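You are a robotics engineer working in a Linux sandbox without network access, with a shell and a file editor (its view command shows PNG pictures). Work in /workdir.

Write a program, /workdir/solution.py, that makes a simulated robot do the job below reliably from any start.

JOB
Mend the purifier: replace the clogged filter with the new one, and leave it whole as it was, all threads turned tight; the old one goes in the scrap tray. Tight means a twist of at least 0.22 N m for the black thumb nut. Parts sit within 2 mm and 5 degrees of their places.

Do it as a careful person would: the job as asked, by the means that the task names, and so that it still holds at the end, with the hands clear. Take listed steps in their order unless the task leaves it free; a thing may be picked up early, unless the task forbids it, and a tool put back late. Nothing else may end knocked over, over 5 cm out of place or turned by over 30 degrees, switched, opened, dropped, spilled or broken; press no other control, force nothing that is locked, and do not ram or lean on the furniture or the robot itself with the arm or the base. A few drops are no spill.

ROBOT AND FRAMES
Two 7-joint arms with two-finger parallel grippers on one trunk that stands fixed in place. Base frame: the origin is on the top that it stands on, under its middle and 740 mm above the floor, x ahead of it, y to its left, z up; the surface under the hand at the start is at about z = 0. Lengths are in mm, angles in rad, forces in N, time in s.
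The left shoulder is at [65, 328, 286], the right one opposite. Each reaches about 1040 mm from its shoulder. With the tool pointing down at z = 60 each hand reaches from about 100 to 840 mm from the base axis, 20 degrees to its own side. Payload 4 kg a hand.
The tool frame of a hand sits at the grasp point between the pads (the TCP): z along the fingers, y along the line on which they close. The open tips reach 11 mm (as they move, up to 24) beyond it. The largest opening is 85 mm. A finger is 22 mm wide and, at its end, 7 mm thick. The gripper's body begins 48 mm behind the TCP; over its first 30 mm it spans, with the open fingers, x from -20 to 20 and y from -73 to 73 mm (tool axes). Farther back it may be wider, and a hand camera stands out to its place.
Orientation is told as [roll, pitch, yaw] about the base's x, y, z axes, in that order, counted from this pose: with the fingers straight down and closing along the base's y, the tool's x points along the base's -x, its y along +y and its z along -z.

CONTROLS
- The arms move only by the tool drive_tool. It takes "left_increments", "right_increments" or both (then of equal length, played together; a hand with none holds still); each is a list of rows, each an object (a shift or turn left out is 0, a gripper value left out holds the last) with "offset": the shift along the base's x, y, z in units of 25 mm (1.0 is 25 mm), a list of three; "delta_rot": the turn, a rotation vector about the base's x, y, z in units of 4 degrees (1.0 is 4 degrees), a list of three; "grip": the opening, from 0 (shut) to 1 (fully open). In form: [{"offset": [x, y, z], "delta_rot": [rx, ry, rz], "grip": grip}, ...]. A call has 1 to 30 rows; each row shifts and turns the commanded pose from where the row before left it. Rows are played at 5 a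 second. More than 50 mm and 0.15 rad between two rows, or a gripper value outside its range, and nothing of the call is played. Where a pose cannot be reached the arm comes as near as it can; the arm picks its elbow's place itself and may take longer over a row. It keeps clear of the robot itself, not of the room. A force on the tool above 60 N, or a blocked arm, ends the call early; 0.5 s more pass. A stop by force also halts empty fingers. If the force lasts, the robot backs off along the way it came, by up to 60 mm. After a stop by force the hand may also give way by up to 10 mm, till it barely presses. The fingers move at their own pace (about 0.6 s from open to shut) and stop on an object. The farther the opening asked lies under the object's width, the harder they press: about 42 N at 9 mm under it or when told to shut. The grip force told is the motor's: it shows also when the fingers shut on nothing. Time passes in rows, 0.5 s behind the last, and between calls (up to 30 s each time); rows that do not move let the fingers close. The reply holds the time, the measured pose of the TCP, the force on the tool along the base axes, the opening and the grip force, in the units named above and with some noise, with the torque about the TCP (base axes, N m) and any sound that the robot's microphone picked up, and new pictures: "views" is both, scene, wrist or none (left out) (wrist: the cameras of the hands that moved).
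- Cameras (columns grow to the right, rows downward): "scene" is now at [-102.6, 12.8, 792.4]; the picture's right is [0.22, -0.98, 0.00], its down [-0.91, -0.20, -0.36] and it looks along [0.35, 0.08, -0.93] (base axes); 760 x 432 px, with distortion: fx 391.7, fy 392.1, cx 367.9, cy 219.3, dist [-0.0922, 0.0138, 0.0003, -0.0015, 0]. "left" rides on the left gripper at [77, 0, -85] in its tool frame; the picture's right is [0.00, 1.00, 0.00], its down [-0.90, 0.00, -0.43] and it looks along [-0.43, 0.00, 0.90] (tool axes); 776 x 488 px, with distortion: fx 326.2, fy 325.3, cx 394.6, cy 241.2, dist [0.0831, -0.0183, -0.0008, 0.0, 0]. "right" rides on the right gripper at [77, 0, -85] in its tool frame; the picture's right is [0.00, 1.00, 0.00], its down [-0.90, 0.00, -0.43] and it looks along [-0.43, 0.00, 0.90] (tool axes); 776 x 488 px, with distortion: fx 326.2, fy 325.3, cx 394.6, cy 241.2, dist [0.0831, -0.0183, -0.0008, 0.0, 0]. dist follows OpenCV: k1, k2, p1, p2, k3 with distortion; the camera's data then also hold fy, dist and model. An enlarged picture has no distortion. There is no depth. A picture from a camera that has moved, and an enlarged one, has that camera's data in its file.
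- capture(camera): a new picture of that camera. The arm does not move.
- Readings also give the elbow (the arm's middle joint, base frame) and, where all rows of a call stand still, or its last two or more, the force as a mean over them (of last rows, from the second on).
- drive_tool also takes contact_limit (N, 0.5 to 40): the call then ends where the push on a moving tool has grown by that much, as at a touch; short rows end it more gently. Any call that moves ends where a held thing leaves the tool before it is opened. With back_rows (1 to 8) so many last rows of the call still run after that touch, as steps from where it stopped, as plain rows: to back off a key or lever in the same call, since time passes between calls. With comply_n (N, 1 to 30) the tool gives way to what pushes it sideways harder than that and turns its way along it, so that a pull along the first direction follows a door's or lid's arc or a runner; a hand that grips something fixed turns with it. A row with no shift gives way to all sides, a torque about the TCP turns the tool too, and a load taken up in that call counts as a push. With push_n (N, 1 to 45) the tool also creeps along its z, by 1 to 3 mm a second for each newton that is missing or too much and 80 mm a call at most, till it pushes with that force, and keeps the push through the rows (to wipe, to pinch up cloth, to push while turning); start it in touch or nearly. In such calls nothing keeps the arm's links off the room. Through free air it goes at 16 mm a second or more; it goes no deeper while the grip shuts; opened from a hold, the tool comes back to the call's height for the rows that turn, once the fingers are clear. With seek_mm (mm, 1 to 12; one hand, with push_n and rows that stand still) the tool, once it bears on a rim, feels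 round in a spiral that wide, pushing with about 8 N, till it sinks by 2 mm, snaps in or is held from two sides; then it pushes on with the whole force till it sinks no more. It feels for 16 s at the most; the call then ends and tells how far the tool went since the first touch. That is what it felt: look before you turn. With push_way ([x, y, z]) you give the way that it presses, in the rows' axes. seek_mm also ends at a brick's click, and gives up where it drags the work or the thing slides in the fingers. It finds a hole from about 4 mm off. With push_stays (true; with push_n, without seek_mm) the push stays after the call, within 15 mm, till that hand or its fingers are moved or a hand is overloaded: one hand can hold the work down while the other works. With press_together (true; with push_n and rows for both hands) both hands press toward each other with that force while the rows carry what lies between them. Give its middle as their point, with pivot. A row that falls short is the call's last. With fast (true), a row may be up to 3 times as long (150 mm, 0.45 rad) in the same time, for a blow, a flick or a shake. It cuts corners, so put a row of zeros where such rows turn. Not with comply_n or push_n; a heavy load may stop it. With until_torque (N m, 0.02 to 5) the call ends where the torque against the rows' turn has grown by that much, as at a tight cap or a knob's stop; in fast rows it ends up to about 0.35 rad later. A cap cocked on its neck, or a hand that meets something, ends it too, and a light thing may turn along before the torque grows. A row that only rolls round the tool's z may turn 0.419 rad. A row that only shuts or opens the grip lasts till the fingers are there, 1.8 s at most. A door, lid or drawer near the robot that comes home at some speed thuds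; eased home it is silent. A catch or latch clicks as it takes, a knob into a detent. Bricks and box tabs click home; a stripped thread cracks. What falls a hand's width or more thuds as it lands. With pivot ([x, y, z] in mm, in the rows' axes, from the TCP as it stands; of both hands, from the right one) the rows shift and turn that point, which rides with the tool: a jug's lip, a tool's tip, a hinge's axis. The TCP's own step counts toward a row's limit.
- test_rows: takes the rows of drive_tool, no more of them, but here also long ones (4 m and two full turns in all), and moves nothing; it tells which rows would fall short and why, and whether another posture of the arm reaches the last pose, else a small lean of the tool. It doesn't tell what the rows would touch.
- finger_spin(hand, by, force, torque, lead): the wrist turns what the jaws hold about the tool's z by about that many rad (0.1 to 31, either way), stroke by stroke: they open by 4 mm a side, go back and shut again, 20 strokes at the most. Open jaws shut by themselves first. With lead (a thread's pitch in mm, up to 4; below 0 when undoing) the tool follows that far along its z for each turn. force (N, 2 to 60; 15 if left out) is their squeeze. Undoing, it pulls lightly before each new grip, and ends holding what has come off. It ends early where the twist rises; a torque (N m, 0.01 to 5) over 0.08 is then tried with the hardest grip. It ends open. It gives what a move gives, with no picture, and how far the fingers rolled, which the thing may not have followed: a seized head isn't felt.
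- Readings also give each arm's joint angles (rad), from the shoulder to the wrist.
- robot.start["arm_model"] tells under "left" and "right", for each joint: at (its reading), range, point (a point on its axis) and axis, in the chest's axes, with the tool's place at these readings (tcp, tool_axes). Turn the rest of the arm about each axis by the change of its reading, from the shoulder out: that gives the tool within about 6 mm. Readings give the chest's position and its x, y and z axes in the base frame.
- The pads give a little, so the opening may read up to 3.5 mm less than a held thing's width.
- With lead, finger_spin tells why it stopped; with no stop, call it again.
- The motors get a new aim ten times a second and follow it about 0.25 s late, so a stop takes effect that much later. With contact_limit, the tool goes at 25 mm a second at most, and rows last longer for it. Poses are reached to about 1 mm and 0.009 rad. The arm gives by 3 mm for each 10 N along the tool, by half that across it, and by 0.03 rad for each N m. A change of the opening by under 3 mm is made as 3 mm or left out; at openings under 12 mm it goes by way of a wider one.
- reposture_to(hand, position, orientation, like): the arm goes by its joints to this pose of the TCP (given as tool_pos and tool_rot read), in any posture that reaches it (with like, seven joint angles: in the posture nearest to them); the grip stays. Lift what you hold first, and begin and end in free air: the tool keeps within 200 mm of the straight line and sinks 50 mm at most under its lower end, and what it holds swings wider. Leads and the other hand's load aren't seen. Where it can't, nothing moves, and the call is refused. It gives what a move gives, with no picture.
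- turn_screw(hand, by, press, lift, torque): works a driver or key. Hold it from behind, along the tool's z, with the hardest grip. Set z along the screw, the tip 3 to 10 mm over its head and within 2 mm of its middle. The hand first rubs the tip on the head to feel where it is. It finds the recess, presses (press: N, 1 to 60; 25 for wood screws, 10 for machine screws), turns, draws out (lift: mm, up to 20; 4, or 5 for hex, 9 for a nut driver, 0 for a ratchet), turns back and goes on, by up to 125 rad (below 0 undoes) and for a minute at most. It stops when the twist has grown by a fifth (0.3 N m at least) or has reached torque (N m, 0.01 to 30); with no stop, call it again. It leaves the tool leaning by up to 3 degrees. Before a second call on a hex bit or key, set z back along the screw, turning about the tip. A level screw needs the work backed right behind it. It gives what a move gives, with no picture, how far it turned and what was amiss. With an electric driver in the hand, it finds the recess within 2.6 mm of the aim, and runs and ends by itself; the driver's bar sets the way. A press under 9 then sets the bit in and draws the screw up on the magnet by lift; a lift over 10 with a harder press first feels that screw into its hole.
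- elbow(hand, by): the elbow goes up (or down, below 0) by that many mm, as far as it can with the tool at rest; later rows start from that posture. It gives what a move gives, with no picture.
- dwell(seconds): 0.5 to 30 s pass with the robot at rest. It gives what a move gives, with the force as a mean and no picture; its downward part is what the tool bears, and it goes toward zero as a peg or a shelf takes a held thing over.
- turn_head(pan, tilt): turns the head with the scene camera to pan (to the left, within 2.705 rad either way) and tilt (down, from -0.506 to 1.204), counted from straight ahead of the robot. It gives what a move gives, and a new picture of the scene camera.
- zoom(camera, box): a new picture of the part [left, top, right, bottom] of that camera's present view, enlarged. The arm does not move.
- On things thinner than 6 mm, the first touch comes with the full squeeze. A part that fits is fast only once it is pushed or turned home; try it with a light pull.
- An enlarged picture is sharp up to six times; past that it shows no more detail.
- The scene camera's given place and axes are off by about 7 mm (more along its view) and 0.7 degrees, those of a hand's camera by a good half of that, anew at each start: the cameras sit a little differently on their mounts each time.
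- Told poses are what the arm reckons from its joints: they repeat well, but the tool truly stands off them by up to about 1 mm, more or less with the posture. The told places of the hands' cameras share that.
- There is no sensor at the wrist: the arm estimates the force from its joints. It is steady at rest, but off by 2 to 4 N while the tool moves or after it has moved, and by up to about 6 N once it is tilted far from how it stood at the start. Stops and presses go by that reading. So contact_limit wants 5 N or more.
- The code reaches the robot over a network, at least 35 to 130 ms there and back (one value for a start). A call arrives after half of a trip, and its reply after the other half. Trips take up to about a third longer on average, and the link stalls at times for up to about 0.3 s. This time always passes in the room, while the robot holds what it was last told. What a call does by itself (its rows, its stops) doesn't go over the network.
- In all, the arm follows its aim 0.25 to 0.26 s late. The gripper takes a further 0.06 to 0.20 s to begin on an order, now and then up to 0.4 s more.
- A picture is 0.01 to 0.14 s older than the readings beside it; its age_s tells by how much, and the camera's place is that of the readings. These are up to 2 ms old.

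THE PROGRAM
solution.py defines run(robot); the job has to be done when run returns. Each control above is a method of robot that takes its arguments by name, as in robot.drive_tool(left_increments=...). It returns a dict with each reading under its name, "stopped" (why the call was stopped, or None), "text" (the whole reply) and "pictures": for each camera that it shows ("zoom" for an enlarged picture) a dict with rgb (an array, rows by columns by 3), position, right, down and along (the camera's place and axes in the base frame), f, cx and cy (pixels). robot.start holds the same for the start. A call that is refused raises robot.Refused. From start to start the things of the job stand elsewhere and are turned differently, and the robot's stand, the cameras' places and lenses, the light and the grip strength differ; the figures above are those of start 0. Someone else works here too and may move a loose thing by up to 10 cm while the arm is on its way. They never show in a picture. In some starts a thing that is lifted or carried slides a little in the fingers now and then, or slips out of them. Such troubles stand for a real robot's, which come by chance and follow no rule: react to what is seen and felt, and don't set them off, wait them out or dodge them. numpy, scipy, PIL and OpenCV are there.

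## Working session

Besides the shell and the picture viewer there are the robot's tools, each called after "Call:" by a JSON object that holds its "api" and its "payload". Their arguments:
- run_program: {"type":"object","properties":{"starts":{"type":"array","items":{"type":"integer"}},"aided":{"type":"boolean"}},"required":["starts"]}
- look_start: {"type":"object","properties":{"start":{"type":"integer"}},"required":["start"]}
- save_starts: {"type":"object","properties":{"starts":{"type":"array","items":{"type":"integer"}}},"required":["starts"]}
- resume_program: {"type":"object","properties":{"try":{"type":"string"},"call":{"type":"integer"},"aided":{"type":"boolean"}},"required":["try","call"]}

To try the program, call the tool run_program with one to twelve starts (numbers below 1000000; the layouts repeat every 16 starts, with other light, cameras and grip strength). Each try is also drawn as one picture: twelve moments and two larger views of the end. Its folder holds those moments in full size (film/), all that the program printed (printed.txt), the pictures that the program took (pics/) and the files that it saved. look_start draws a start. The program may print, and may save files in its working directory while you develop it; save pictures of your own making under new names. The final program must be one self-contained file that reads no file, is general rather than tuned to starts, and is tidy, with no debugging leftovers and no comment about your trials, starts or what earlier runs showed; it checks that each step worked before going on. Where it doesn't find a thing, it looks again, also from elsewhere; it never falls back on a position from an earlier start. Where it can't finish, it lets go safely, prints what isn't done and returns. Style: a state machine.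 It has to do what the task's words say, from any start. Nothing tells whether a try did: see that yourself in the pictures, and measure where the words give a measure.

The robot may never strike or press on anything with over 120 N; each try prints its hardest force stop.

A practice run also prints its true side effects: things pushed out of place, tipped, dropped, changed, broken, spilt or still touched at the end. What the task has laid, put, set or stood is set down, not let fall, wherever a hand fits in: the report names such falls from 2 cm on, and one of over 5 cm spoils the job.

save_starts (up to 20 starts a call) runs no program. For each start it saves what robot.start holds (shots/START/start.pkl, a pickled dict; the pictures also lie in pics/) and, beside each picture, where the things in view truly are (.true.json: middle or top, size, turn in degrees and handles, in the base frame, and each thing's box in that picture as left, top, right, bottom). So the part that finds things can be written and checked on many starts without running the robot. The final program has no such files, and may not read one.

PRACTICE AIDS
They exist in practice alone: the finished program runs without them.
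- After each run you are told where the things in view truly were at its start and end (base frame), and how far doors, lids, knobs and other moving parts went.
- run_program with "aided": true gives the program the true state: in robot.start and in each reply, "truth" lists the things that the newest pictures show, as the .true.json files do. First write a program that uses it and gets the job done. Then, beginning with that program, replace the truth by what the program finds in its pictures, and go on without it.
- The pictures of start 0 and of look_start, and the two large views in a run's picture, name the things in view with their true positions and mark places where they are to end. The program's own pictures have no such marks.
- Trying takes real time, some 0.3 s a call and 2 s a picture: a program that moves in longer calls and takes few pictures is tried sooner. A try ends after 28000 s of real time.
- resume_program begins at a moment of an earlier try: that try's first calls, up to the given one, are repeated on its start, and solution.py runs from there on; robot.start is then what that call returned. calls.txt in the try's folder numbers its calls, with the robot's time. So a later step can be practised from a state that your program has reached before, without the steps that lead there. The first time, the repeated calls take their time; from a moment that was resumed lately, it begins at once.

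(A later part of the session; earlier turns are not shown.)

```bash
cd /workdir && cat src/a_head.py src/b_things.py src/c_vision.py
```

```text
"""Replace the purifier's clogged filter.

The program is a state machine (class Mender). Lengths are in mm, angles in rad,
forces in N, and places are in the robot's base frame.
"""
import contextlib
import itertools
import math
from collections import Counter
from dataclasses import dataclass, replace
from enum import Enum
from functools import partial

import cv2
import numpy as np
from scipy import ndimage
from scipy.optimize import least_squares
from scipy.spatial.transform import Rotation

UP = np.array([0.0, 0.0, 1.0])
FLAT = np.array([1.0, 1.0, 0.0])
LYING = math.pi / 2     # the tilt of a part that lies on its side
TOOL_DOWN = np.diag([-1.0, 1.0, -1.0])


def wrapped(angle, period=2 * math.pi):
    return (angle + period / 2) % period - period / 2


def length(vectors):
    return np.linalg.norm(vectors, axis=-1)


def turning(yaw, tilt=0.0):
    """The matrix that tilts about y and then turns about the vertical."""
    c, s, ct, st = math.cos(yaw), math.sin(yaw), math.cos(tilt), math.sin(tilt)
    return np.array([[c * ct, -s, c * st], [s * ct, c, s * st], [-st, 0.0, ct]])


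def spokes(angles):
    """Level unit vectors at these bearings."""
    return np.stack([np.cos(angles), np.sin(angles), np.zeros(len(angles))], -1)


def circle(count):
    return spokes(np.arange(count) * 2 * math.pi / count)


def level_grid(centre, reach, step):
    """Points of a level square round the centre; rows run along x and columns along y."""
    ticks = np.arange(-math.ceil(reach / step), math.ceil(reach / step) + 1) * step
    return np.stack(np.meshgrid(ticks, ticks, [0.0], indexing="ij"), -1)[:, :, 0] + centre


# ---------------------------------------------------------------- the things of the job

@dataclass
class Place:
    """Where a thing is."""
    position: np.ndarray    # the middle of a part, or of a slab's underside
    yaw: float = 0.0        # of a slab's sides, or of the way that a tipped part's top points
    tilt: float = 0.0       # of a part's axis from upright
    support: float = 0.0    # share of its edges that the pictures bear out

    @property
    def axes(self):
        return turning(self.yaw, self.tilt)

    @property
    def axis(self):
        return self.axes[:, 2]

    @property
    def upright(self):
        return self.axis[2] > 0.7

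    @property
    def lying(self):
        return abs(self.axis[2]) <= 0.7

    @property
    def skew(self):
        """By how much it is off standing on an end or lying on its side."""
        return wrapped(self.tilt, LYING)

    @property
    def askew(self):
        return abs(self.skew) > 1e-6

    @property
    def tipped(self):
        """Whether its yaw matters."""
        return self.lying or self.askew


def box_distance(offsets, yaw, half, corner):
    """Signed distance, seen from above, to a rectangle with round corners."""
    local = np.abs(offsets @ turning(yaw))[..., :2] - (np.asarray(half) - corner)
    return length(np.maximum(local, 0)) + np.minimum(local.max(-1), 0) - corner


@dataclass(frozen=True)
class Slab:
    """A coloured thing whose outline is a rectangle with round corners."""
    name: str
    half: tuple
    corner: float
    rim: float          # height of the outline
    wall: tuple         # how far down and in its colour goes on from there
    floor: float        # height of the face on which other things rest
    tint: tuple         # weights of red, green and blue that set it off from the table
    covered: float      # radius of the middle that other parts may cover
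    roughness: float    # how far the real outline strays from this shape
    reversible = False

    def distance(self, place, points):
        return box_distance(points - place.position, place.yaw, self.half, self.corner)

    def top(self, place):
        return self.rim + 3

    def outline(self, place, eye):
        """Points of the outline, anticlockwise, its directions there, and which the eye can see."""
        inner = np.array([*self.half, 0.0]) - self.corner * FLAT
        points, normals = [], []
        for side in range(4):
            arc = spokes((side + np.linspace(0, 1, 8)) * math.pi / 2)
            here, there = np.sign(arc[3]) * inner, np.sign(np.cross(UP, arc[3])) * inner
            line = np.linspace(here, there, 22)[1:-1]
            normals += [arc, np.tile(arc[-1], (len(line), 1))]
            points += [here + self.corner * arc, line + self.corner * arc[-1]]
        points = np.vstack(points) @ place.axes.T + place.position + self.rim * UP
        normals, (down, inward) = np.vstack(normals) @ place.axes.T, self.wall
        wall_shows = np.sum((eye - points) * (down * normals - inward * UP), 1) > 0
        points -= wall_shows[:, None] * (down * UP + inward * normals)
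        return points, np.cross(UP, normals), np.ones(len(points), bool)


@dataclass(frozen=True)
class Part:
    """A round part that sits on the purifier's rod."""
    name: str
    radius: float
    height: float
    rings: tuple        # circular edges: radius, height, and the slopes of the normals of the faces there
    flank: tuple        # its side: radius, lowest and highest height
    seat: float         # height of its underside on the purifier
    bite: float         # height at which the ends of the pads take it
    opening: float      # of the fingers round it
    roughness: float    # how far the real outline strays from this shape
    shade: tuple        # bounds of its brightness against what lies round it
    warmth: tuple = (-0.2, 0.2)     # bounds of how much redder than blue it is
    reversible: bool = False
    tint = None

    @property
    def attitudes(self):
        """Pairs of yaw and tilt in which it can come to rest."""
        ends = 1 if self.reversible else 2
        return ([(0.0, end * math.pi) for end in range(ends)]
                + [(step * math.pi / 12, LYING) for step in range(12 * ends)])

    @property
    def propped_attitudes(self):
        """Pairs of yaw and tilt in which it can only lean on something."""
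        tilts = [step * math.pi / 10 for step in range(1, 5 if self.reversible else 10) if step != 5]
        return [(yaw, tilt) for tilt in tilts
                for yaw in np.linspace(0, 2 * math.pi, round(24 * math.sin(tilt)), endpoint=False)]

    def rise(self, tilt):
        """How high its middle is over its lowest point."""
        return self.radius * abs(math.sin(tilt)) + self.height / 2 * abs(math.cos(tilt))

    def resting(self, point, floor, yaw=0.0, tilt=0.0):
        return Place(point * FLAT + (floor + self.rise(tilt)) * UP, yaw, tilt)

    def underside(self, place):
        return place.position[2] - self.rise(place.tilt)

    def top(self, place):
        return place.position[2] + self.rise(place.tilt)

    def distance(self, place, points):
        half = self.rise(place.tilt + math.pi / 2), self.radius
        corner = min(half) * abs(math.cos(place.tilt))
        return box_distance(points - place.position, place.yaw, half, corner)

    def outline(self, place, eye):
        """Points of its edges, their directions there, and which the eye can see."""
        eye = (eye - place.position) @ place.axes + self.height / 2 * UP
        points, directions, seen = [], [], []
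        for radius, height, *slopes in self.rings:
            out = circle(16 if radius < 8 else 32 if radius < 22 else 48)
            ring = height * UP + radius * out
            sight = (eye - ring) / length(eye - ring)[:, None]
            facing = [np.sum(sight * (math.cos(s) * out + math.sin(s) * UP), 1) for s in np.radians(slopes)]
            points.append(ring)
            directions.append(np.cross(UP, out))
            seen.append(np.max(facing, 0) > 0.08)
        radius, low, high = self.flank
        aside = math.hypot(*eye[:2])
        heights = np.arange(low + 2, high, 3.0)[:, None] * UP
        for out in spokes(math.atan2(eye[1], eye[0]) + np.array([-1, 1]) * math.acos(radius / max(aside, radius))):
            points.append(radius * out + heights)
            directions.append(np.tile(UP, (len(heights), 1)))
            seen.append(np.full(len(heights), aside > 0.7 * length(eye)))
        points = (np.vstack(points) - self.height / 2 * UP) @ place.axes.T + place.position
        return points, np.vstack(directions) @ place.axes.T, np.concatenate(seen)


HOUSING = Slab("purifier housing", (62.7, 62.7), 16.3, 30.8, (0.0, 0.0), 34.0, (-1.0, 0.0, 1.0), 42.0, 0.6)
TRAY = Slab("scrap tray", (74.5, 59.6), 10.2, 34.0, (30.8, 0.6), 4.0, (1.0, -1.0, 0.0), 0.0, 1.2)
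NUT = Part("thumb nut", 17.7, 18.0,
           rings=((17.0, 17.3, 90, 0), (17.1, 4.5, -90, 0), (4.1, 18.0, 90), (9.5, 0.0, -90), (4.1, 0.0, -90)),
           flank=(17.5, 4.0, 18.0), seat=90.0, bite=14.5, opening=56.0, roughness=0.9, shade=(0.0, 0.85),
           warmth=(-0.2, 0.55))
GUARD = Part("filter guard", 35.0, 56.0,
             rings=((34.7, 42.8, 60, 0), (20.7, 54.5, 90, 0), (4.3, 55.8, 90), (34.8, 0.0, -90, 0)),
             flank=(34.3, 0.0, 43.0), seat=34.0, bite=27.0, opening=85.0, roughness=0.9, shade=(0.4, 9.0))
NEW_FILTER = Part("new filter", 28.0, 40.0,
                  rings=((27.7, 40.0, 90, 0), (10.7, 40.0, 90), (27.7, 0.0, -90, 0), (10.7, 0.0, -90)),
                  flank=(27.5, 0.0, 40.0), seat=34.0, bite=23.0, opening=78.0, roughness=0.4, shade=(0.5, 9.0),
                  reversible=True)
OLD_FILTER = replace(NEW_FILTER, name="clogged filter", shade=(0.0, 9.0), warmth=(0.2, 1.0))
PARTS = (NUT, GUARD, OLD_FILTER, NEW_FILTER)
ASSEMBLY = [NEW_FILTER, GUARD, NUT]     # what is to sit on the rod, from below
ROD_RADIUS, ROD_TOP = 4.0, 102.0
THREAD_TOP = 97.0       # the nut's underside where its thread begins to take
THREAD_PITCH = 1.25


# ---------------------------------------------------------------- seeing

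FAINT_EDGE = 0.005      # change per pixel of the root of the brightness
POSE_DOUBT = 0.5        # by how much two views of a thing may disagree
LEAST_SUPPORT = 0.5     # share of a thing's outline that has to lie on edges of the picture


class View:
    """A picture, scaled so that the grey table is about 1, with the place of its camera."""

    def __init__(self, picture, mount=None):
        rgb = np.asarray(picture["rgb"], np.float32)
        some = rgb[::4, ::4].reshape(-1, 3)
        top = some.max(1)
        grey = some[(top > 45) & (some.min(1) > 0.72 * top)]
        self.rgb = rgb / (np.median(grey, 0) if len(grey) > 200 else np.float32(120))
        self.hidden = np.zeros(rgb.shape[:2], np.uint8)
        self.told_origin = np.asarray(picture["position"], float)
        self.told_axes = np.column_stack([picture[k] for k in ("right", "down", "along")])
        self.focal = np.array([picture["f"], picture.get("fy", picture["f"])])
        self.centre = np.array([picture["cx"], picture["cy"]])
        self.dist = np.asarray(picture.get("dist", np.zeros(5)), float)
        self.grains = {}
        self.height_doubt = 8.0 if mount is None else 0.4
        self.remount(np.zeros(6) if mount is None else mount)

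    def remount(self, mount):
        """Correct the camera's told place by a shift and a turn in its own axes."""
        self.origin = self.told_origin + self.told_axes @ mount[:3]
        self.axes = self.told_axes @ Rotation.from_rotvec(mount[3:]).as_matrix()

    def project(self, points):
        """Pixels of points; those out of the lens's field land outside the picture."""
        local = (points - self.origin) @ self.axes
        depth = np.maximum(local[..., 2], 1e-6)
        x, y = np.clip(local[..., 0] / depth, -1.6, 1.6), np.clip(local[..., 1] / depth, -1.2, 1.2)
        k1, k2, p1, p2, k3 = self.dist
        r2 = x * x + y * y
        gain = 1 + r2 * (k1 + r2 * (k2 + r2 * k3))
        u = x * gain + 2 * p1 * x * y + p2 * (r2 + 2 * x * x)
        v = y * gain + 2 * p2 * x * y + p1 * (r2 + 2 * y * y)
        return np.where(local[..., 2:] > 1.0, np.stack([u, v], -1) * self.focal + self.centre, -1000.0)

    def scale(self, point):
        """Pixels per millimetre at a point."""
        return self.focal[0] / length(point - self.origin)

    def hide(self, points):
        """Leave out of account what lies behind the convex body with these corners."""
        cv2.fillConvexPoly(self.hidden, cv2.convexHull(self.project(points).astype(np.int32)), 1)

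    def hide_part(self, part, place, margin=3.0):
        ends = [(part.radius + margin) * circle(16) + end * (part.height / 2 + margin) * UP for end in (-1, 1)]
        self.hide(place.position + np.vstack(ends) @ place.axes.T)

    def colour(self, pixels):
        """The middling colour at a two-dimensional array of pixels."""
        colours, visible = self.sample(pixels)
        return np.median(colours[visible | ~visible.any()], 0)

    def sample(self, pixels, image=None):
        """Colours at a two-dimensional array of pixels, and which of them are in plain sight."""
        pixels = pixels.astype(np.float32)
        image = self.rgb if image is None else image
        values = cv2.remap(image, pixels, None, cv2.INTER_LINEAR, borderMode=cv2.BORDER_REPLICATE)
        return values, cv2.remap(self.hidden, pixels, None, cv2.INTER_NEAREST, borderValue=1) == 0

    def agreement(self, pixels, across, blur):
        """From -1 to 1: whether clear edges near the pixels lie square to the directions `across`."""
        if blur not in self.grains:
            soft = cv2.GaussianBlur(np.sqrt(self.rgb), (0, 0), 0.8)
            down, right = np.gradient(soft, axis=(0, 1))
            products = np.dstack([(a * b).mean(-1) for a, b in ((right, right), (down, down), (right, down))])
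            xx, yy, xy = np.moveaxis(cv2.GaussianBlur(products, (0, 0), blur), -1, 0)
            self.grains[blur] = np.dstack([xx - yy, 2 * xy]) / (xx + yy + FAINT_EDGE ** 2)[..., None]
        grain, visible = self.sample(pixels, self.grains[blur])
        x, y = across.T
        return grain[..., 0] * (x * x - y * y) + grain[..., 1] * 2 * x * y, visible


def traced(view, thing, place):
    """A thing's outline: its points, their pixels, the directions out across it there, and which show."""
    points, directions, seen = thing.outline(place, view.origin)
    pixels = view.project(points)
    along = view.project(points + 0.3 * directions) - pixels
    along /= length(along)[:, None] + 1e-9
    return points, pixels, np.stack([-along[:, 1], along[:, 0]], 1), seen


def correlate(image, kernel):
    return cv2.filter2D(image.astype(np.float32), -1, kernel.astype(np.float32),
                        borderType=cv2.BORDER_CONSTANT)


def peaks(score, least, most, apart):
    """Indices of the highest scores that lie so many cells apart."""
    score = score.copy()
    for _ in range(most):
        row, column = np.unravel_index(score.argmax(), score.shape)
        if score[row, column] > least:
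            yield row, column
        score[max(row - apart, 0):row + apart, max(column - apart, 0):column + apart] = least


def guess_slab(view, slab, centre, reach):
    """Rough places at which the picture shows a patch of the slab's colour and shape."""
    step = 3.0
    grid = level_grid(centre * FLAT, reach + 100, step)
    likeness = 1.0
    for height in {slab.rim, slab.rim - slab.wall[0]}:
        colours, visible = view.sample(view.project(grid + height * UP))
        brightest = colours.max(-1)
        tinted = np.clip((colours @ slab.tint / (brightest + 0.1) - 0.08) / 0.2, 0, 1)
        likeness = np.minimum(likeness, np.where(visible & (brightest > 0.15), tinted - 0.35, 0.0))
    window = level_grid(np.zeros(3), 115, step)
    yaws = np.arange(0, math.pi / (2 if slab.half[0] == slab.half[1] else 1), math.radians(6))
    scores = []
    for yaw in yaws:
        distance = slab.distance(Place(np.zeros(3), yaw), window)
        inside = (distance < 0) & (length(window) >= slab.covered)
        margin = (distance > 0) & (distance < 14)
        scores.append(correlate(likeness, inside / inside.sum() - margin / margin.sum()))
    best, which = np.max(scores, 0), np.argmax(scores, 0)
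    return [Place(grid[index], yaws[which[index]]) for index in peaks(best, 0.2, 8, 14)]


def guess_part(view, part, centre, reach, attitudes, floor):
    """Rough places at which the picture shows the part's edges and colour.

    `attitudes` are the pairs of yaw and tilt to try; `floor` gives the height of what lies under points.
    """
    step, tile = 2.0, min(reach, 40.0)
    for middle in level_grid(centre * FLAT, reach - tile, 2 * tile).reshape(-1, 3):
        grid = level_grid(middle, tile, step)
        grid[..., 2] = floor(grid)
        if view.scale(middle) < 0.35 or not view.sample(view.project(grid + part.height * UP))[1].any():
            continue
        blur = max(1.0, round(step * view.scale(middle)) / 2)
        guesses = []
        for yaw, tilt in attitudes:
            place = part.resting(middle, floor(middle), yaw, tilt)
            points, _, across, seen = traced(view, part, place)
            middles = grid + part.rise(tilt) * UP
            pixels = view.project(middles.reshape(-1, 1, 3) + (points - place.position)[seen][::2])
            agreement, visible = view.agreement(pixels, across[seen][::2], blur)
            score = (agreement * visible).sum(1) / np.maximum(visible.sum(1), 0.6 * visible.shape[1])
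            score = score.reshape(grid.shape[:2])
            guesses += [Place(middles[index], yaw, tilt, score[index]) for index in peaks(score, 0.25, 3, 3)]
        guesses.sort(key=lambda guess: -guess.support)
        likely = (guess for guess in guesses if has_colour_of(view, part, guess))
        yield from itertools.islice(likely, min(2 + len(attitudes) // 2, 14))


def warmth(colour):
    return (colour[..., 0] - colour[..., 2]) / (colour.max(-1) + 0.1)


def has_colour_of(view, part, place):
    """Whether the colours at a place are the part's own, not those of a print or of another part."""
    rim = cv2.convexHull(traced(view, part, place)[1].astype(np.float32))[:, 0]
    middle = rim.mean(0)
    body = view.colour(middle + np.multiply.outer([0.55, 0.7, 0.8], rim - middle))
    around = middle + np.multiply.outer([1.3, 1.6], rim - middle)
    if part.underside(place) < 15 and np.mean(warmth(view.sample(around)[0]) < -0.25) > 0.7:
        return False
    around = view.colour(around)
    return (part.warmth[0] < warmth(body) < part.warmth[1]
            and part.shade[0] * around.mean() < body.mean() < part.shade[1] * around.mean())


def right_way_round(view, part, place):
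    """False for a nut that is taken to be upright but shows its brass boss, or the other way round."""
    if part is not NUT or place.lying:
        return True
    boss, knob = (view.colour(view.project(place.position + height * UP + radius * circle(24)[None]))
                  for radius, height in ((6.8, 9.0), (13.5, 6.0)))
    return (boss[0] > 1.5 * knob[0] + 0.12) != place.upright


def match_edges(view, thing, place, reach):
    """For each point of the outline, the picture's edge within `reach` pixels across it.

    Gives the edges' pixels, the directions across them, which were found and which were in sight.
    """
    _, pixels, across, seen = traced(view, thing, place)
    along = across[:, ::-1] * [1, -1]
    steps = np.arange(-reach - 2, reach + 2.1, 0.5)
    lines = pixels[:, None] + across[:, None] * steps[:, None]
    samples = [view.sample(lines + along[:, None] * side) for side in (-1.5, 0.0, 1.5)]
    colours, visible = np.mean([s[0] for s in samples], 0), samples[1][1]
    if thing.tint:
        slope, faintest = -ndimage.gaussian_filter1d(colours @ thing.tint, 1.6, axis=1, order=1), 0.015
    else:
        change = ndimage.gaussian_filter1d(np.sqrt(colours), 1.6, axis=1, order=1)
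        slope, faintest = np.sqrt((change ** 2).mean(-1)), 0.003
    before, here, after = slope[:, 3:-5], slope[:, 4:-4], slope[:, 5:-3]
    merit = np.where((here > before) & (here >= after), here, 0.0) * np.exp(-(steps[4:-4] / reach) ** 2)
    rows, best = np.arange(len(pixels)), merit.argmax(1)
    before, here, after = before[rows, best], here[rows, best], after[rows, best]
    between = np.clip(0.5 * (before - after) / np.minimum(before - 2 * here + after, -1e-9), -1, 1)
    edges = pixels + across * (steps[best + 4] + 0.5 * between)[:, None]
    seen &= visible[:, len(steps) // 2 - 4:len(steps) // 2 + 5].all(1)
    found = seen & (merit[rows, best] > 0) & (here > faintest)
    found &= view.agreement(edges[None], across, 1.0)[0][0] > 0.3
    return edges, across, found, seen


def edge_misses(view, thing, place, matched):
    """How many pixels each point of the outline lies off its matched edge."""
    edges, across, found, _ = matched
    return np.sum((view.project(thing.outline(place, view.origin)[0]) - edges) * across, 1) * found


def softened(misses, softness):
    """Misses in which those far over `softness` count for little."""
    misses = np.concatenate(misses) / softness
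    return np.sign(misses) * np.sqrt(np.log1p(misses ** 2)) * softness


def support(view, thing, place, reach, slack):
    """The share of the outline that lies on edges of the picture, in the direction in which that is least."""
    _, across, found, seen = matched = match_edges(view, thing, place, reach)
    close = found & (np.abs(edge_misses(view, thing, place, matched)) < slack)
    weights = (across @ circle(16)[:8, :2].T) ** 2
    return np.min(close @ weights / np.maximum(seen @ weights, 8.0))


def fit(views, thing, start, doubt):
    """The place near `start` at which the thing's outline lies best on the pictures' edges.

    `doubt` tells how far x, y, z, yaw and tilt may be off.
    """
    def place(state):
        return Place(state[:3], *state[3:])

    def residuals(state):
        misses = [edge_misses(view, thing, place(state), found) for view, found in zip(views, matched)]
        return np.append(softened(misses, max(0.5, reach / 4)) / (2 * slack), (state - origin) / doubt)

    state = origin = np.append(start.position, [start.yaw, start.tilt])
    slack = max(1.0, (thing.roughness + POSE_DOUBT * (len(views) > 1)) * views[0].scale(start.position))
    for reach in np.array([12.0, 6.0, 4.0, 2.5][0 if thing.tint else 1:]) + 2 * (slack - 1):
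        matched = [match_edges(view, thing, place(state), reach) for view in views]
        state = least_squares(residuals, state, x_scale=doubt, max_nfev=10).x
    return Place(state[:3], *state[3:], min(support(view, thing, place(state), reach, slack) for view in views))


def find(view, thing, centre, reach, attitudes=None, floor=None):
    """The places near the centre at which the picture shows a thing, the likeliest first."""
    if thing.tint:
        guesses = guess_slab(view, thing, centre, reach)
    else:
        guesses = guess_part(view, thing, centre, reach, attitudes, floor)
    places = []
    for guess in guesses:
        yaw_doubt = 0.3 if thing.tint or guess.tipped else 1e-3
        place = fit([view], thing, guess, [8.0, 8.0, view.height_doubt, yaw_doubt, 1e-3])
        sight = place.position - view.origin
        place.position = view.origin + sight * (guess.position - view.origin)[2] / sight[2]
        place.tilt = guess.tilt
        if place.support >= LEAST_SUPPORT and (thing.tint or right_way_round(view, thing, place)):
            places.append(place)
    return sorted(places, key=lambda place: length(place.position - centre) / 2000 - place.support)


def triangulate(views, part, centre, attitudes, floor):
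    """The places near the centre that all views bear out, with the part's height and tilt left free."""
    doubt = [8.0, 8.0, 8.0, 0.5, 0.2]
    for view in views:
        for guess in guess_part(view, part, centre, 40.0, attitudes, floor):
            place = fit([view], part, guess, doubt)
            if place.support > LEAST_SUPPORT / 2:
                place = fit(views, part, place, doubt)
            if place.support >= LEAST_SUPPORT and all(right_way_round(each, part, place) for each in views):
                yield place


def changes(before, after, points, size):
    """How much two views differ round each point of a grid, over a patch of about so many cells."""
    logs = [np.log(view.sample(view.project(points), cv2.GaussianBlur(view.rgb, (0, 0), 0.8))[0] + 0.1)
            for view in (before, after)]
    difference = logs[1] - logs[0]
    difference -= cv2.GaussianBlur(difference.clip(-0.05, 0.05), (0, 0), 3 * size)
    return cv2.GaussianBlur(np.abs(difference).max(-1), (0, 0), size / 2)


def calibrate(views, places):
    """A hand camera's mount error and the housing's place, from views of it from several sides.

    Also gives the worst view's typical miss in pixels.
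    """
    matched = [match_edges(view, HOUSING, place, 2.5) for view, place in zip(views, places)]
    state = np.concatenate([np.zeros(6), places[0].position[:2], [places[0].yaw]])
    scale = np.array([6.0, 6.0, 6.0, 0.012, 0.012, 0.012, 5.0, 5.0, 0.05])

    def housing(state):
        return Place(np.append(state[6:8], 0.0), state[8])

    def misses(state):
        for view in views:
            view.remount(state[:6])
        return [edge_misses(view, HOUSING, housing(state), found) for view, found in zip(views, matched)]

    for softness in (5.0, 1.0, 0.4):
        state = least_squares(lambda s: np.append(softened(misses(s), softness), s[:6] / scale[:6]), state,
                              x_scale=scale, max_nfev=30).x
    return state[:6], housing(state), max(np.percentile(np.abs(miss), 70) for miss in misses(state))
```

```bash
cd /workdir && cat src/d_room.py src/e_arm.py
```

```text
# ---------------------------------------------------------------- the room

def tool_axes(poses):
    """Tool axes of poses, each given as [x, y, z, yaw, lean about the closing axis]."""
    poses = np.asarray(poses)
    matrices = Rotation.from_euler("yz", poses.reshape(-1, 5)[:, [4, 3]]).as_matrix()
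    return (matrices @ TOOL_DOWN).reshape(*poses.shape[:-1], 3, 3)


def finger_reach(gap):
    """How far the fingertips stand beyond the grasp point."""
    return 25.0 - gap ** 2 / 640


def hand_balls(gap):
    """Balls that cover the hand, its camera and the wrist: x, y, z in the tool's axes, and radius."""
    half, tip = gap / 2, finger_reach(gap)
    finger = np.array([[6, half + 3, tip - 5, 5], [-6, half + 3, tip - 5, 5], [0, half + 7, tip - 22, 11],
                       [0, half + 11, -25, 15], [0, 0.4 * half + 38, -60, 20]])
    body = [[78, 0, -95, 30], [0, 0, -90, 44], [0, 0, -140, 46], [0, 0, -195, 48], [0, 0, -250, 48],
            [0, 0, -310, 52]]
    return np.vstack([finger, finger * [1, -1, 1, 1], body])


class Room:
    """Where the table is bare, and what the hand has to keep clear of."""

    STEP, LAYER = 4.0, 14.0
    REACH = 520.0
    CENTRE = np.array([150.0, 0.0, 0.0])
    OWN_SPACE = (350.0, 400.0)      # half length and width of what the robot's arms need round the centre
    CLUTTER_FOOT, CLUTTER_SLOPE, CLUTTER_TOP, CLUTTER_MARGIN = 40.0, 3.2, 280.0, 5.0

    def __init__(self, view, places, shoulders):
        """Map the table from a view of the scene; `places` tells where the job's things are."""
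        self.view, self.places = view, places
        self.posts = [(np.zeros(3), 46.0, 230.0), (230 * UP, 40.0, 900.0)]    # foot, radius, top
        self.posts += [(shoulder * FLAT, 48.0, 330.0) for shoulder in shoulders]
        self.grid = level_grid(self.CENTRE, self.REACH, self.STEP)
        for thing, place in places.items():
            rim = (thing.outline(place, view.origin)[0] - place.position) * FLAT * 1.2 + place.position * FLAT
            view.hide(np.vstack([rim, rim + (thing.top(place) + 8) * UP]))
        view.hide(places[HOUSING].position + 110 * UP + 30 * circle(12))
        pixels = view.project(self.grid)
        known = cv2.remap(view.hidden, pixels.astype(np.float32), None, cv2.INTER_NEAREST) > 0
        for foot, radius, _ in self.posts:
            if foot[2] == 0:
                view.hide(np.vstack([foot + (radius + 12) * circle(12) + z * UP for z in (0, 330)]))
        visible = view.sample(pixels)[1]
        samples = [view.sample(view.project(self.grid + offset))[0] for offset in 1.4 * circle(4)]
        colours = cv2.GaussianBlur(np.mean(samples, 0), (0, 0), 0.7)
        light = colours.mean(-1)
        change = np.hypot(*np.gradient(np.log(light + 0.05), self.STEP))
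        plain = visible & (change < 0.011) & (np.ptp(colours, axis=-1) < 0.18 * light)
        labels, _ = ndimage.label(ndimage.binary_opening(plain, iterations=2))
        beside = labels[ndimage.binary_dilation(known, iterations=4) & (labels > 0)]
        counts = np.bincount(beside, minlength=1)
        table = np.isin(labels, np.flatnonzero(counts > 0.15 * counts.max())) & (labels > 0)
        level = np.median(light[table]) if table.any() else 1.0
        bare = self.opened(self.closed(table | known, 10), 10)
        tall = self.opened(self.closed(visible & ~bare & (light > 0.6 * level), 30), 30) & ~bare
        self.bare_depth = self.depth(bare) - self.depth(~bare)
        self.table_depth = self.depth(self.closed(bare, 40))
        self.clutter_distance = self.distance_from_clutter(tall, view.origin)

    def shift(self, offset):
        self.grid = self.grid + offset
        self.view.origin = self.view.origin + offset

    def distance_from_clutter(self, tall, eye):
        """Distances, layer by layer, from what fills the cells that tall things hide from the eye.

        Such things are taken to rise steeply from the edge that faces the eye.
        """
        away = (self.grid - eye) * FLAT
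        away /= length(away)[..., None] + 1e-9
        heights = np.arange(0, 2 * self.CLUTTER_TOP, self.LAYER)
        setbacks = np.maximum(heights - self.CLUTTER_FOOT, 0) / self.CLUTTER_SLOPE
        filled = np.dstack([tall & (self.at(1.0 * tall, self.grid - setback * away) > 0.5) for setback in setbacks])
        filled[..., heights > self.CLUTTER_TOP] = False
        filled[0, 0, 0] = True
        return ndimage.distance_transform_edt(~filled, (self.STEP, self.STEP, self.LAYER))

    def depth(self, mask):
        """How far each cell lies inside the mask."""
        return ndimage.distance_transform_edt(mask) * self.STEP

    def opened(self, mask, radius):
        return self.depth(self.depth(mask) <= radius) <= radius

    def closed(self, mask, radius):
        return ~self.opened(~mask, radius)

    def at(self, field, points):
        cells = (points - self.grid[0, 0]) / [self.STEP, self.STEP, self.LAYER]
        return ndimage.map_coordinates(field, np.moveaxis(cells, -1, 0)[:field.ndim], order=1, mode="nearest")

    def wall_distance(self, points):
        """Beyond the robot's own space, a wall may stand wherever the table ends."""
        return np.maximum(-box_distance(points - self.CENTRE, 0.0, self.OWN_SPACE, 0.0),
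                          self.at(self.table_depth, points) - 15)

    def clearance(self, poses, gap, worked_on=()):
        """The least distance between the hand at each pose and anything but the parts worked on."""
        hand = hand_balls(gap)
        balls = poses[..., None, :3] + np.einsum("...ij,bj->...bi", tool_axes(poses), hand[:, :3])
        height = balls[..., 2]
        gaps = [self.at(self.clutter_distance, balls) - self.CLUTTER_MARGIN, self.wall_distance(balls)]
        for foot, radius, top in self.posts:
            aside = length((balls - foot) * FLAT) - radius
            gaps.append(np.maximum(aside, np.maximum(height - top, foot[2] - height)))
        blocks = [(thing.distance(place, balls), thing.top(place), thing is TRAY)
                  for thing, place in self.places.items() if thing not in worked_on]
        blocks.append((length((balls - self.places[HOUSING].position) * FLAT) - ROD_RADIUS, ROD_TOP, False))
        for aside, top, hollow in blocks:
            aside = np.abs(aside + 2) - 2 if hollow else aside
            gaps.append(np.hypot(np.maximum(aside, 0), np.maximum(height - top, 0)))
        gaps.append(np.where(hand[:, 3] >= 20, height, np.inf))
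        return (np.min(gaps, 0) - hand[:, 3]).min(-1)

    def parking_spots(self, part, shoulder):
        """Bare spots for a part: first those that are roomy, handy for an arm and near the purifier."""
        points = self.grid[::3, ::3].reshape(-1, 3)
        free = [self.at(self.bare_depth, points) - 10, self.at(self.clutter_distance, points) - 35]
        free += [length(points - foot) - radius - 30 for foot, radius, _ in self.posts]
        apart = {thing: thing.distance(place, points) for thing, place in self.places.items() if thing is not part}
        free = np.min(free + list(apart.values()), 0) - part.radius
        way = length(points - self.places[HOUSING].position)
        merit = np.minimum(free, 50) - 0.12 * way
        merit -= 0.5 * np.maximum(np.abs(length(points - shoulder * FLAT) - 460) - 170, 0)
        for thing, distance in apart.items():
            if isinstance(thing, Part):
                merit -= 0.5 * np.maximum(80 + part.radius - distance, 0)
        merit[(free < 12) | (way > 380)] = -np.inf
        while merit.max() > -np.inf:
            spot = points[merit.argmax()]
            yield spot
            merit[length(points - spot) < 45] = -np.inf

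    def news(self, view, part):
        """Points of the table at which a view of the scene differs from the first, as if a part were there."""
        change = changes(self.view, view, self.grid + part.height / 2 * UP, part.radius / self.STEP)
        return self.grid[(change > 0.06) & (change == ndimage.maximum_filter(change, 9)) & (self.bare_depth > -40)]

    def lookouts(self):
        """Points from above which the table round the robot can be seen."""
        points = level_grid(self.CENTRE, 400, 200.0).reshape(-1, 3)
        return points[(self.at(self.bare_depth, points) > -60) & (self.wall_distance(points) > 100)]


# ---------------------------------------------------------------- moving

class Setback(Exception):
    """A step did not work; the state machine recovers and takes it up again."""


class NoWay(Setback):
    """This arm cannot get there."""


class Slipped(Setback):
    def __init__(self, part):
        super().__init__(f"the {part.name} has slipped out of the fingers")
        self.part = part


@dataclass
class Station:
    """A point on which a spot of the hand, or of its load, is to come down."""
    point: np.ndarray
    spot: tuple = (0.0, 0.0, 0.0)   # in the tool's axes
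    gap: float = 85.0               # of the fingers there
    worked_on: tuple = ()           # things that the hand is meant to come close to
    roll: float = None              # the last joint's angle there, if it matters
    yaw: float = None               # the hand's yaw there, if one is preferred
    turns: tuple = ()               # by which the hand has to be free to roll there

    def pose(self, yaw, lean):
        """The hand's pose there, or one for each of several yaws."""
        poses = np.stack(np.broadcast_arrays(*self.point, yaw, lean), -1)
        poses[..., :3] -= tool_axes(poses) @ self.spot
        return poses


@dataclass
class Load:
    """A part in the fingers."""
    part: Part
    middle: np.ndarray      # in the tool's axes
    slant: float            # the lean of the hand at which it is upright
    tilt: float             # at which it is to be set down

    @property
    def lean(self):
        """Of the hand, for setting it down."""
        return self.slant + self.tilt

    def place(self, pose):
        """Where it is when the hand is at this pose."""
        return Place(pose[:3] + tool_axes(pose) @ self.middle, pose[3], pose[4] - self.slant)


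def pad_spot(part):
    """The point midway between the ends of the pads, in the tool's axes, when they hold that part."""
    return 0.0, 0.0, finger_reach(2 * part.radius) - 11.0


def raised(pose, height):
    """The same pose at another height."""
    return np.concatenate([pose[:2], [height], pose[3:]])


def rows_through(poses):
    """One row of drive_tool for each step from pose to pose."""
    axes = Rotation.from_matrix(tool_axes(poses))
    turns = np.degrees((axes[1:] * axes[:-1].inv()).as_rotvec()) / 4
    shifts = np.diff(np.asarray(poses)[:, :3], axis=0) / 25
    return [{"offset": shift.tolist(), "delta_rot": turn.tolist()} for shift, turn in zip(shifts, turns)]


class Arm:
    """One arm with its hand and camera. Poses are [x, y, z, yaw, lean]."""

    TRAVEL = 165.0          # the grasp point's height between places, at which a part clears the rod
    LINKS = np.array([421.0, 314.0, 310.0])     # upper arm, forearm, and from the wrist to the grasp point
    FULL_OPENING = 85.0
    PARKED = 0.0, (-0.5, 1.3, 1.55)     # how far the arm is turned inward, and its bends from the shoulder on
    UPRIGHT = 0.0, (0.0, 1.4, 1.74)
    READY = 0.76, (0.35, 1.35, 1.44)

    def __init__(self, robot, side):
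        self.robot, self.side = robot, side
        self.sign = 1 if side == "right" else -1
        model = robot.start["arm_model"][side]
        self.shoulder = np.array([*model["point"][0][:2], 0.0]) + robot.start["chest position"]
        self.mount = None       # the error of its camera's told place, once that is measured
        self.load = None
        self.parked = False
        self.idle_twist = 0.0   # what the torque about the vertical reads with the fingers empty
        self.reading = robot.start
        self.aim = self.pose
        self.forget_aim()

    # what the arm tells

    def read(self, name):
        return np.array(self.reading[f"{self.side}_{name}"], float)

    @property
    def gap(self):
        return float(self.read("finger_gap"))

    @property
    def pose(self):
        _, pitch, yaw = self.read("tool_rot")
        return np.append(self.read("tool_pos"), [yaw, pitch])

    @property
    def twist(self):
        """The torque with which the hand turns something clockwise."""
        return self.read("moment")[2] - self.idle_twist

    def forget_aim(self):
        """Take the measured pose for the commanded one, after a move that ended on its own."""
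        self.aim, self.aim_roll = self.aim + self.offset(), self.read("tool_rot")[0]

    def spans(self, part):
        return abs(self.gap - 2 * part.radius + 0.7) < 3.5

    def call(self, control, **arguments):
        """Use a control that moves the arm; gives why it was stopped, if it was."""
        self.reading = getattr(self.robot, control)(**arguments)
        stopped = self.reading["stopped"]
        if self.read("grasp_force") < 2:
            self.idle_twist += 0.08 * self.twist
        if self.load and (not self.spans(self.load.part) or "left the tool" in (stopped or "")):
            part, self.load = self.load.part, None
            self.forget_aim()
            raise Slipped(part)
        return stopped

    def look(self):
        """A view from the hand's camera, with the fingers and their load left out of account."""
        view = View(self.robot.capture(camera=self.side)["pictures"][self.side], self.mount)
        axes, half, tip = tool_axes(self.pose), self.gap / 2, finger_reach(self.gap)
        for side in (-1, 1):
            corners = [[x, side * y, z] for x in (-14, 14)
                       for y, z in ((half - 2, tip), (half + 10, tip), (half - 2, -40), (half + 45, -40))]
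            view.hide(self.pose[:3] + np.array(corners) @ axes.T)
        if self.load:
            self.check_load(view)
            view.hide_part(self.load.part, self.load.place(self.pose))
        return view

    def check_load(self, view):
        """See whether the load has slid or turned in the fingers, and if so take that into account."""
        load, held = self.load, self.load.place(self.pose)
        starts = [replace(held, position=held.position - slide * UP) for slide in (0, 4, 8, 12)]
        seen = max((fit([view], load.part, start, [2.0, 2.0, 3.0, 1e-3, 0.08]) for start in starts),
                   key=lambda place: place.support)
        strayed = length(seen.position - held.position) > 2.5 or abs(seen.tilt - held.tilt) > 0.08
        if seen.support > LEAST_SUPPORT and strayed:
            load.middle = (seen.position - self.pose[:3]) @ tool_axes(self.pose) * [1, 0, 1]
            load.slant = self.pose[4] - seen.tilt

    # plain moves

    def drive(self, poses, opening=None, **options):
        """Play one row for each pose; gives why the move ended early, if it did."""
        rows = rows_through([self.aim, *poses])
        level = -math.degrees(self.aim_roll) / 4 * turning(self.aim[3], self.aim[4])[:, 0]
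        rows[0]["delta_rot"] = (rows[0]["delta_rot"] + level).tolist()
        if opening is not None:
            rows[0]["grip"] = min(opening / self.FULL_OPENING, 1.0)
        for first in range(0, len(rows), 30):
            stopped = self.call("drive_tool", **{f"{self.side}_increments": rows[first:first + 30]}, **options)
            if stopped:
                self.forget_aim()
                return stopped
        self.aim, self.aim_roll = np.array(poses[-1], float), 0.0
        return None

    def steps_to(self, waypoints, stride):
        """Poses along the waypoints, at most a stride apart, easing out at the end."""
        chain = np.array([self.aim, *waypoints])
        legs = np.diff(chain, axis=0)
        lengths = np.maximum(length(legs[:, :3]) / stride, length(legs[:, 3:]) / 0.125) + 1e-6
        marks = np.append(0.0, np.cumsum(lengths))
        whole = math.ceil(marks[-1])
        stops = np.linspace(0, marks[-1], whole + 1)[1:]
        if whole > 1:
            stops = np.insert(stops, -1, marks[-1] * (1 - 0.3 / whole))
        return np.stack([np.interp(stops, marks, column) for column in chain.T], 1)

    def move(self, *waypoints, opening=None, stride=28.0):
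        """Go through free air, and make sure that the hand arrived."""
        poses = self.steps_to(waypoints, stride)
        rows = 9 if np.abs(poses[:, 4]).max() < 0.4 else 4      # a leaning hand drags the elbow along fast
        for leg in np.array_split(poses, math.ceil(len(poses) / rows)):
            stopped = self.drive(leg, opening)
            if stopped or length(self.offset()[:3]) > 8 or length(self.offset()[3:]) > 0.08:
                self.forget_aim()
                raise Setback(f"the {self.side} hand did not arrive ({stopped or 'it fell short'})")
            self.tuck_elbow()

    def tuck_elbow(self):
        """Raise the elbow if it has swung toward the trunk or a wall, as it does when the hand rolls."""
        swing = (self.read("elbow") - self.shoulder) @ self.forearm(self.aim)[2]
        if self.aim[2] > self.TRAVEL - 10 and abs(swing) > 60:
            if self.call("elbow", hand=self.side, by=400):
                self.forget_aim()

    def offset(self):
        """How far the hand stands off its aim."""
        offset = self.pose - self.aim
        offset[3] = wrapped(offset[3])
        return offset

    def settle(self, pose):
        """Go to a nearby pose and trim the hand's place to within a fraction of a millimetre."""
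        self.move(pose, stride=20.0)
        for _ in range(3):
            if length(self.offset()[:2]) < 0.5 and abs(self.offset()[2]) < 0.8:
                break
            self.aim[:3] += 0.6 * self.offset()[:3]
            self.move(pose)

    def rise(self, height=TRAVEL):
        if self.aim[2] < height - 1:
            self.move(raised(self.aim, height), stride=25.0)

    def feel_down(self, height, limit):
        """Sink to a height, slowly at the end; gives whether something was touched on the way."""
        start = self.aim[2]
        slow = max(min(start - height, 18.0), 0.1)
        heights = np.concatenate([np.arange(start, height + slow, -5.0)[1:],
                                  np.linspace(height + slow, height, math.ceil(slow / 2.5) + 1)])
        return bool(self.drive([raised(self.aim, z) for z in heights], contact_limit=limit))

    def grip(self, opening):
        self.drive([self.aim], opening)

    def get_up(self):
        """Rise, with a step aside if the robot itself is in the way."""
        for aside in (np.zeros(3), *(12 * circle(8))):
            goal = raised(self.aim, self.TRAVEL) + [*aside, 0, 0]
            if self.aim[2] < self.TRAVEL - 5 and self.can_follow([goal]):
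                self.move(goal, stride=20.0)
        if self.aim[2] < self.TRAVEL - 5:
            raise Setback(f"the {self.side} hand cannot rise")

    def fold(self, inward, bends):
        """Go by the joints to a posture with the whole arm in one upright plane, so that the elbow stays in."""
        slopes, bearing = np.cumsum(bends), self.sign * inward
        hand = turning(bearing) @ [np.sin(slopes) @ self.LINKS, 0.0, np.cos(slopes) @ self.LINKS]
        stopped = self.call("reposture_to", hand=self.side, position=(self.shoulder + hand).tolist(),
                            orientation=[0.0, math.pi - slopes[2], wrapped(bearing + math.pi)],
                            like=[inward, bends[0], 0.0, bends[1], 0.0, bends[2], 0.0])
        self.forget_aim()
        if stopped:
            raise Setback(f"the {self.side} arm did not fold ({stopped})")

    def park(self):
        """Go up and lean the arm back, out of the way of the other one and of the scene camera."""
        if not self.parked:
            self.drive(self.steps_to([raised(self.aim, max(self.aim[2], 380.0))], 35.0))
            self.fold(*self.UPRIGHT)
            self.fold(*self.PARKED)
            self.grip(20.0)
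            self.parked = True

    def unpark(self):
        if self.parked:
            self.parked = False
            self.fold(*self.UPRIGHT)
            self.fold(*self.READY)

    # planning

    def wrist_offset(self, poses):
        return poses[..., :3] - self.LINKS[2] * tool_axes(poses)[..., 2] - self.shoulder

    def forearm(self, poses):
        """The directions along the forearm, under it and outward from it, with the elbow on top."""
        offset, (upper, fore, _) = self.wrist_offset(poses), self.LINKS
        stretch, ahead = length(offset)[..., None], offset * FLAT / length(offset * FLAT)[..., None]
        slope = (np.arcsin(offset[..., 2:] / stretch)
                 - np.arccos(np.clip((fore ** 2 + stretch ** 2 - upper ** 2) / (2 * fore * stretch), -1, 1)))
        cos, sin = np.cos(slope), np.sin(slope)
        return cos * ahead + sin * UP, sin * ahead - cos * UP, self.sign * np.cross(ahead, UP)

    def within_reach(self, room, poses):
        """Whether the arm gets to the poses without turning its wrist over or putting its elbow near a wall."""
        offset, forearm = self.wrist_offset(poses), self.forearm(poses)
        along, under, outward = np.sum(forearm * tool_axes(poses)[..., 2], -1)
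        swing = 250 * np.maximum(-outward, 0)[..., None] * forearm[2]   # as the fingers point inward
        elbow = self.shoulder + offset - self.LINKS[1] * forearm[0] + swing
        return ((length(offset) > 246) & (length(offset) < 710) & (length(offset * FLAT) > 200) & (along > -0.42)
                & (under > np.minimum(np.abs(outward) - 0.1, 0.25)) & (room.wall_distance(elbow) > 55))

    def wrist_roll(self, poses):
        """The last joint's angle, about, at poses that are reached from the present one."""
        here, there = self.wrist_offset(self.aim), self.wrist_offset(poses)
        swing = np.arctan2(there[..., 1], there[..., 0]) - math.atan2(here[1], here[0])
        return self.read("joint angles")[6] + self.sign * (poses[..., 3] - self.aim[3] - swing)

    def clearance(self, room, poses, gap, worked_on=()):
        """The hand's clearance in the room and from the other arm, which stands upright on its shoulder."""
        hand = hand_balls(gap)
        balls = poses[..., None, :3] + np.einsum("...ij,bj->...bi", tool_axes(poses), hand[:, :3])
        other = length((balls - self.shoulder * [1, -1, 1]) * FLAT) - hand[:, 3] - 52
        return np.minimum(room.clearance(poses, gap, worked_on), other.min(-1))

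    def stances(self, room, station, yaw, lean):
        """Poses at a station as (cost, pose), leaving out those that cannot work. Without a yaw, any will do."""
        if yaw is None:
            middle = self.aim[3] + (0.0 if station.yaw is None else wrapped(station.yaw - self.aim[3]))
            yaws = middle + np.arange(-36, 37) * math.radians(15)
        else:
            yaws = self.aim[3] + wrapped(yaw - self.aim[3]) + np.array([-2, 0, 2]) * math.pi
        poses = station.pose(yaws, lean)
        rise = np.maximum(self.TRAVEL - poses[0, 2], 0)
        shaft = np.array([poses + [0, 0, share * rise, 0, 0] for share in (0.0, 0.2, 0.5, 1.0)]
                         + [poses + [0, 0, 0, turn, 0] for turn in station.turns])
        free = self.clearance(room, shaft, station.gap, station.worked_on).min(0)
        stretch = length(self.wrist_offset(shaft))
        roll = self.wrist_roll(poses)
        cost = (np.maximum(30 - free, 0) / 8 + np.maximum(8 - free, 0) + np.maximum(285 - stretch.min(0), 0) / 12
                + 2 * np.maximum(np.abs(roll) - 2, 0) + 4 * abs(lean) + 3 * lean ** 2)
        if station.roll is not None:
            cost += 3 * np.abs(roll - station.roll)
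        if station.yaw is not None:
            cost += 4 * (np.abs(wrapped(yaws - station.yaw)) > 0.01)
        usable = (free > 0) & (self.within_reach(room, shaft) & (np.abs(self.wrist_roll(shaft)) < 2.8)).all(0)
        return list(zip(cost[usable], poses[usable]))

    def routes(self, room, start, goal, gap):
        """Lists of waypoints that lead to a pose through clear air: a few that differ, the best first."""
        def ramp(begin, end):
            return np.clip((np.linspace(0.1, 1, 10) - begin) / (end - begin), 0, 1)

        middle = (start + goal)[:3] / 2
        points = level_grid(np.array([250.0, 0.0, middle[2]]), 270, 90.0).reshape(-1, 3)
        vias = np.vstack([middle, points, points + 120 * UP])[:, None]
        tracks = start[:3] + ramp(0, 0.5)[:, None] * (vias - start[:3]) + ramp(0.5, 1)[:, None] * (goal[:3] - vias)
        timings = [(0, 1, 1), (0, 0.5, 1), (0.5, 1, 1)]     # when the hand rolls, and how long it takes to lean
        if start[4] or goal[4]:
            timings += [(0.25, 0.75, 0.3), (0.25, 0.5, 0.3), (0.5, 0.75, 0.3)]
        paths = np.zeros((len(timings), *tracks.shape[:2], 5))
        for path, (begin, end, spell) in zip(paths, timings):
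            path[..., :3], path[..., 3] = tracks, start[3] + ramp(begin, end) * (goal - start)[3]
            path[..., 4] = start[4] * (1 - ramp(0, spell)) + goal[4] * ramp(1 - spell, 1)
        paths = np.vstack(paths)
        paths = paths[self.within_reach(room, paths).all(1)]
        if len(paths) == 0:
            return
        vias = paths[:, 4]
        free = self.clearance(room, paths[:, :-1], gap)
        stretch = length(self.wrist_offset(paths))
        cost = (length((vias - start)[:, :3]) + length((goal - vias)[:, :3])) / 100
        cost += (np.maximum(45 - free, 0) ** 2).sum(1) / 400 + np.maximum(290 - stretch, 0).sum(1) / 30
        if self.load:       # better carried over the table than over the floor
            cost += np.maximum(70 - room.at(room.table_depth, paths[..., :3]), 0).sum(1) / 40
        cost[free.min(1) < 0] = np.inf
        for _ in range(3):
            best = cost.argmin()
            if cost[best] < np.inf:
                yield list(paths[best])
            cost[length((vias - vias[best])[:, :3]) < 100] = np.inf

    def can_follow(self, waypoints):
        rows = rows_through([self.aim, *waypoints])
        try:
            return "fall short" not in self.robot.test_rows(**{f"{self.side}_increments": rows})["text"]
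        except self.robot.Refused:
            return False

    def way_to(self, room, station, pose, before=()):
        """Waypoints to above a pose at a station, tested with some leeway down to that pose; or None."""
        above = raised(pose, max(pose[2], self.TRAVEL))
        leeway = [end + [*aside, 0, 0] for end in (above, pose) for aside in 8 * circle(4)]
        leeway += [pose + [0, 0, 0, turn, 0] for turn in station.turns]
        for route in self.routes(room, before[-1] if before else self.aim, above, station.gap):
            if self.can_follow([*before, *route, *leeway]):
                return route
        return None

    def approach(self, room, station, grasps=((None, 0.0, 0.0),), onward=None):
        """Go above a station, in a stance that also lets the hand go on to the onward one.

        Each grasp gives a yaw (or None), a lean, and the lean for later; gives that of the one chosen.
        """
        self.unpark()
        choices = []
        for yaw, lean, later in grasps:
            seconds = self.stances(room, onward, None, later) if onward else [(6 * later ** 2, None)]
            for (cost, first), (more, second) in itertools.product(self.stances(room, station, yaw, lean), seconds):
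                turn = abs(first[3] - self.aim[3]) + (abs(second[3] - first[3]) if onward else 0)
                choices.append((cost + more + 0.25 * turn, first, second, later))
        failed, ways = [], {}
        for _, first, second, later in sorted(choices, key=lambda choice: choice[0]):
            if any(pose is not None and length((pose - bad)[3:] * [1, 3]) < 0.3 and length((pose - bad)[:3]) < 20
                   for bad in failed for pose in (first, second)):
                continue
            if len(failed) > 30:
                break
            if tuple(first) not in ways:
                ways[tuple(first)] = self.way_to(room, station, first)
            way = ways[tuple(first)]
            if way is None:
                failed.append(first)
            elif onward and not self.way_to(room, onward, second, [*way, first, way[-1]]):
                failed.append(second)
            else:
                self.move(*way, opening=None if self.load else station.gap)
                return later
        raise NoWay(f"no way for the {self.side} hand to {np.round(station.point).tolist()}")
```

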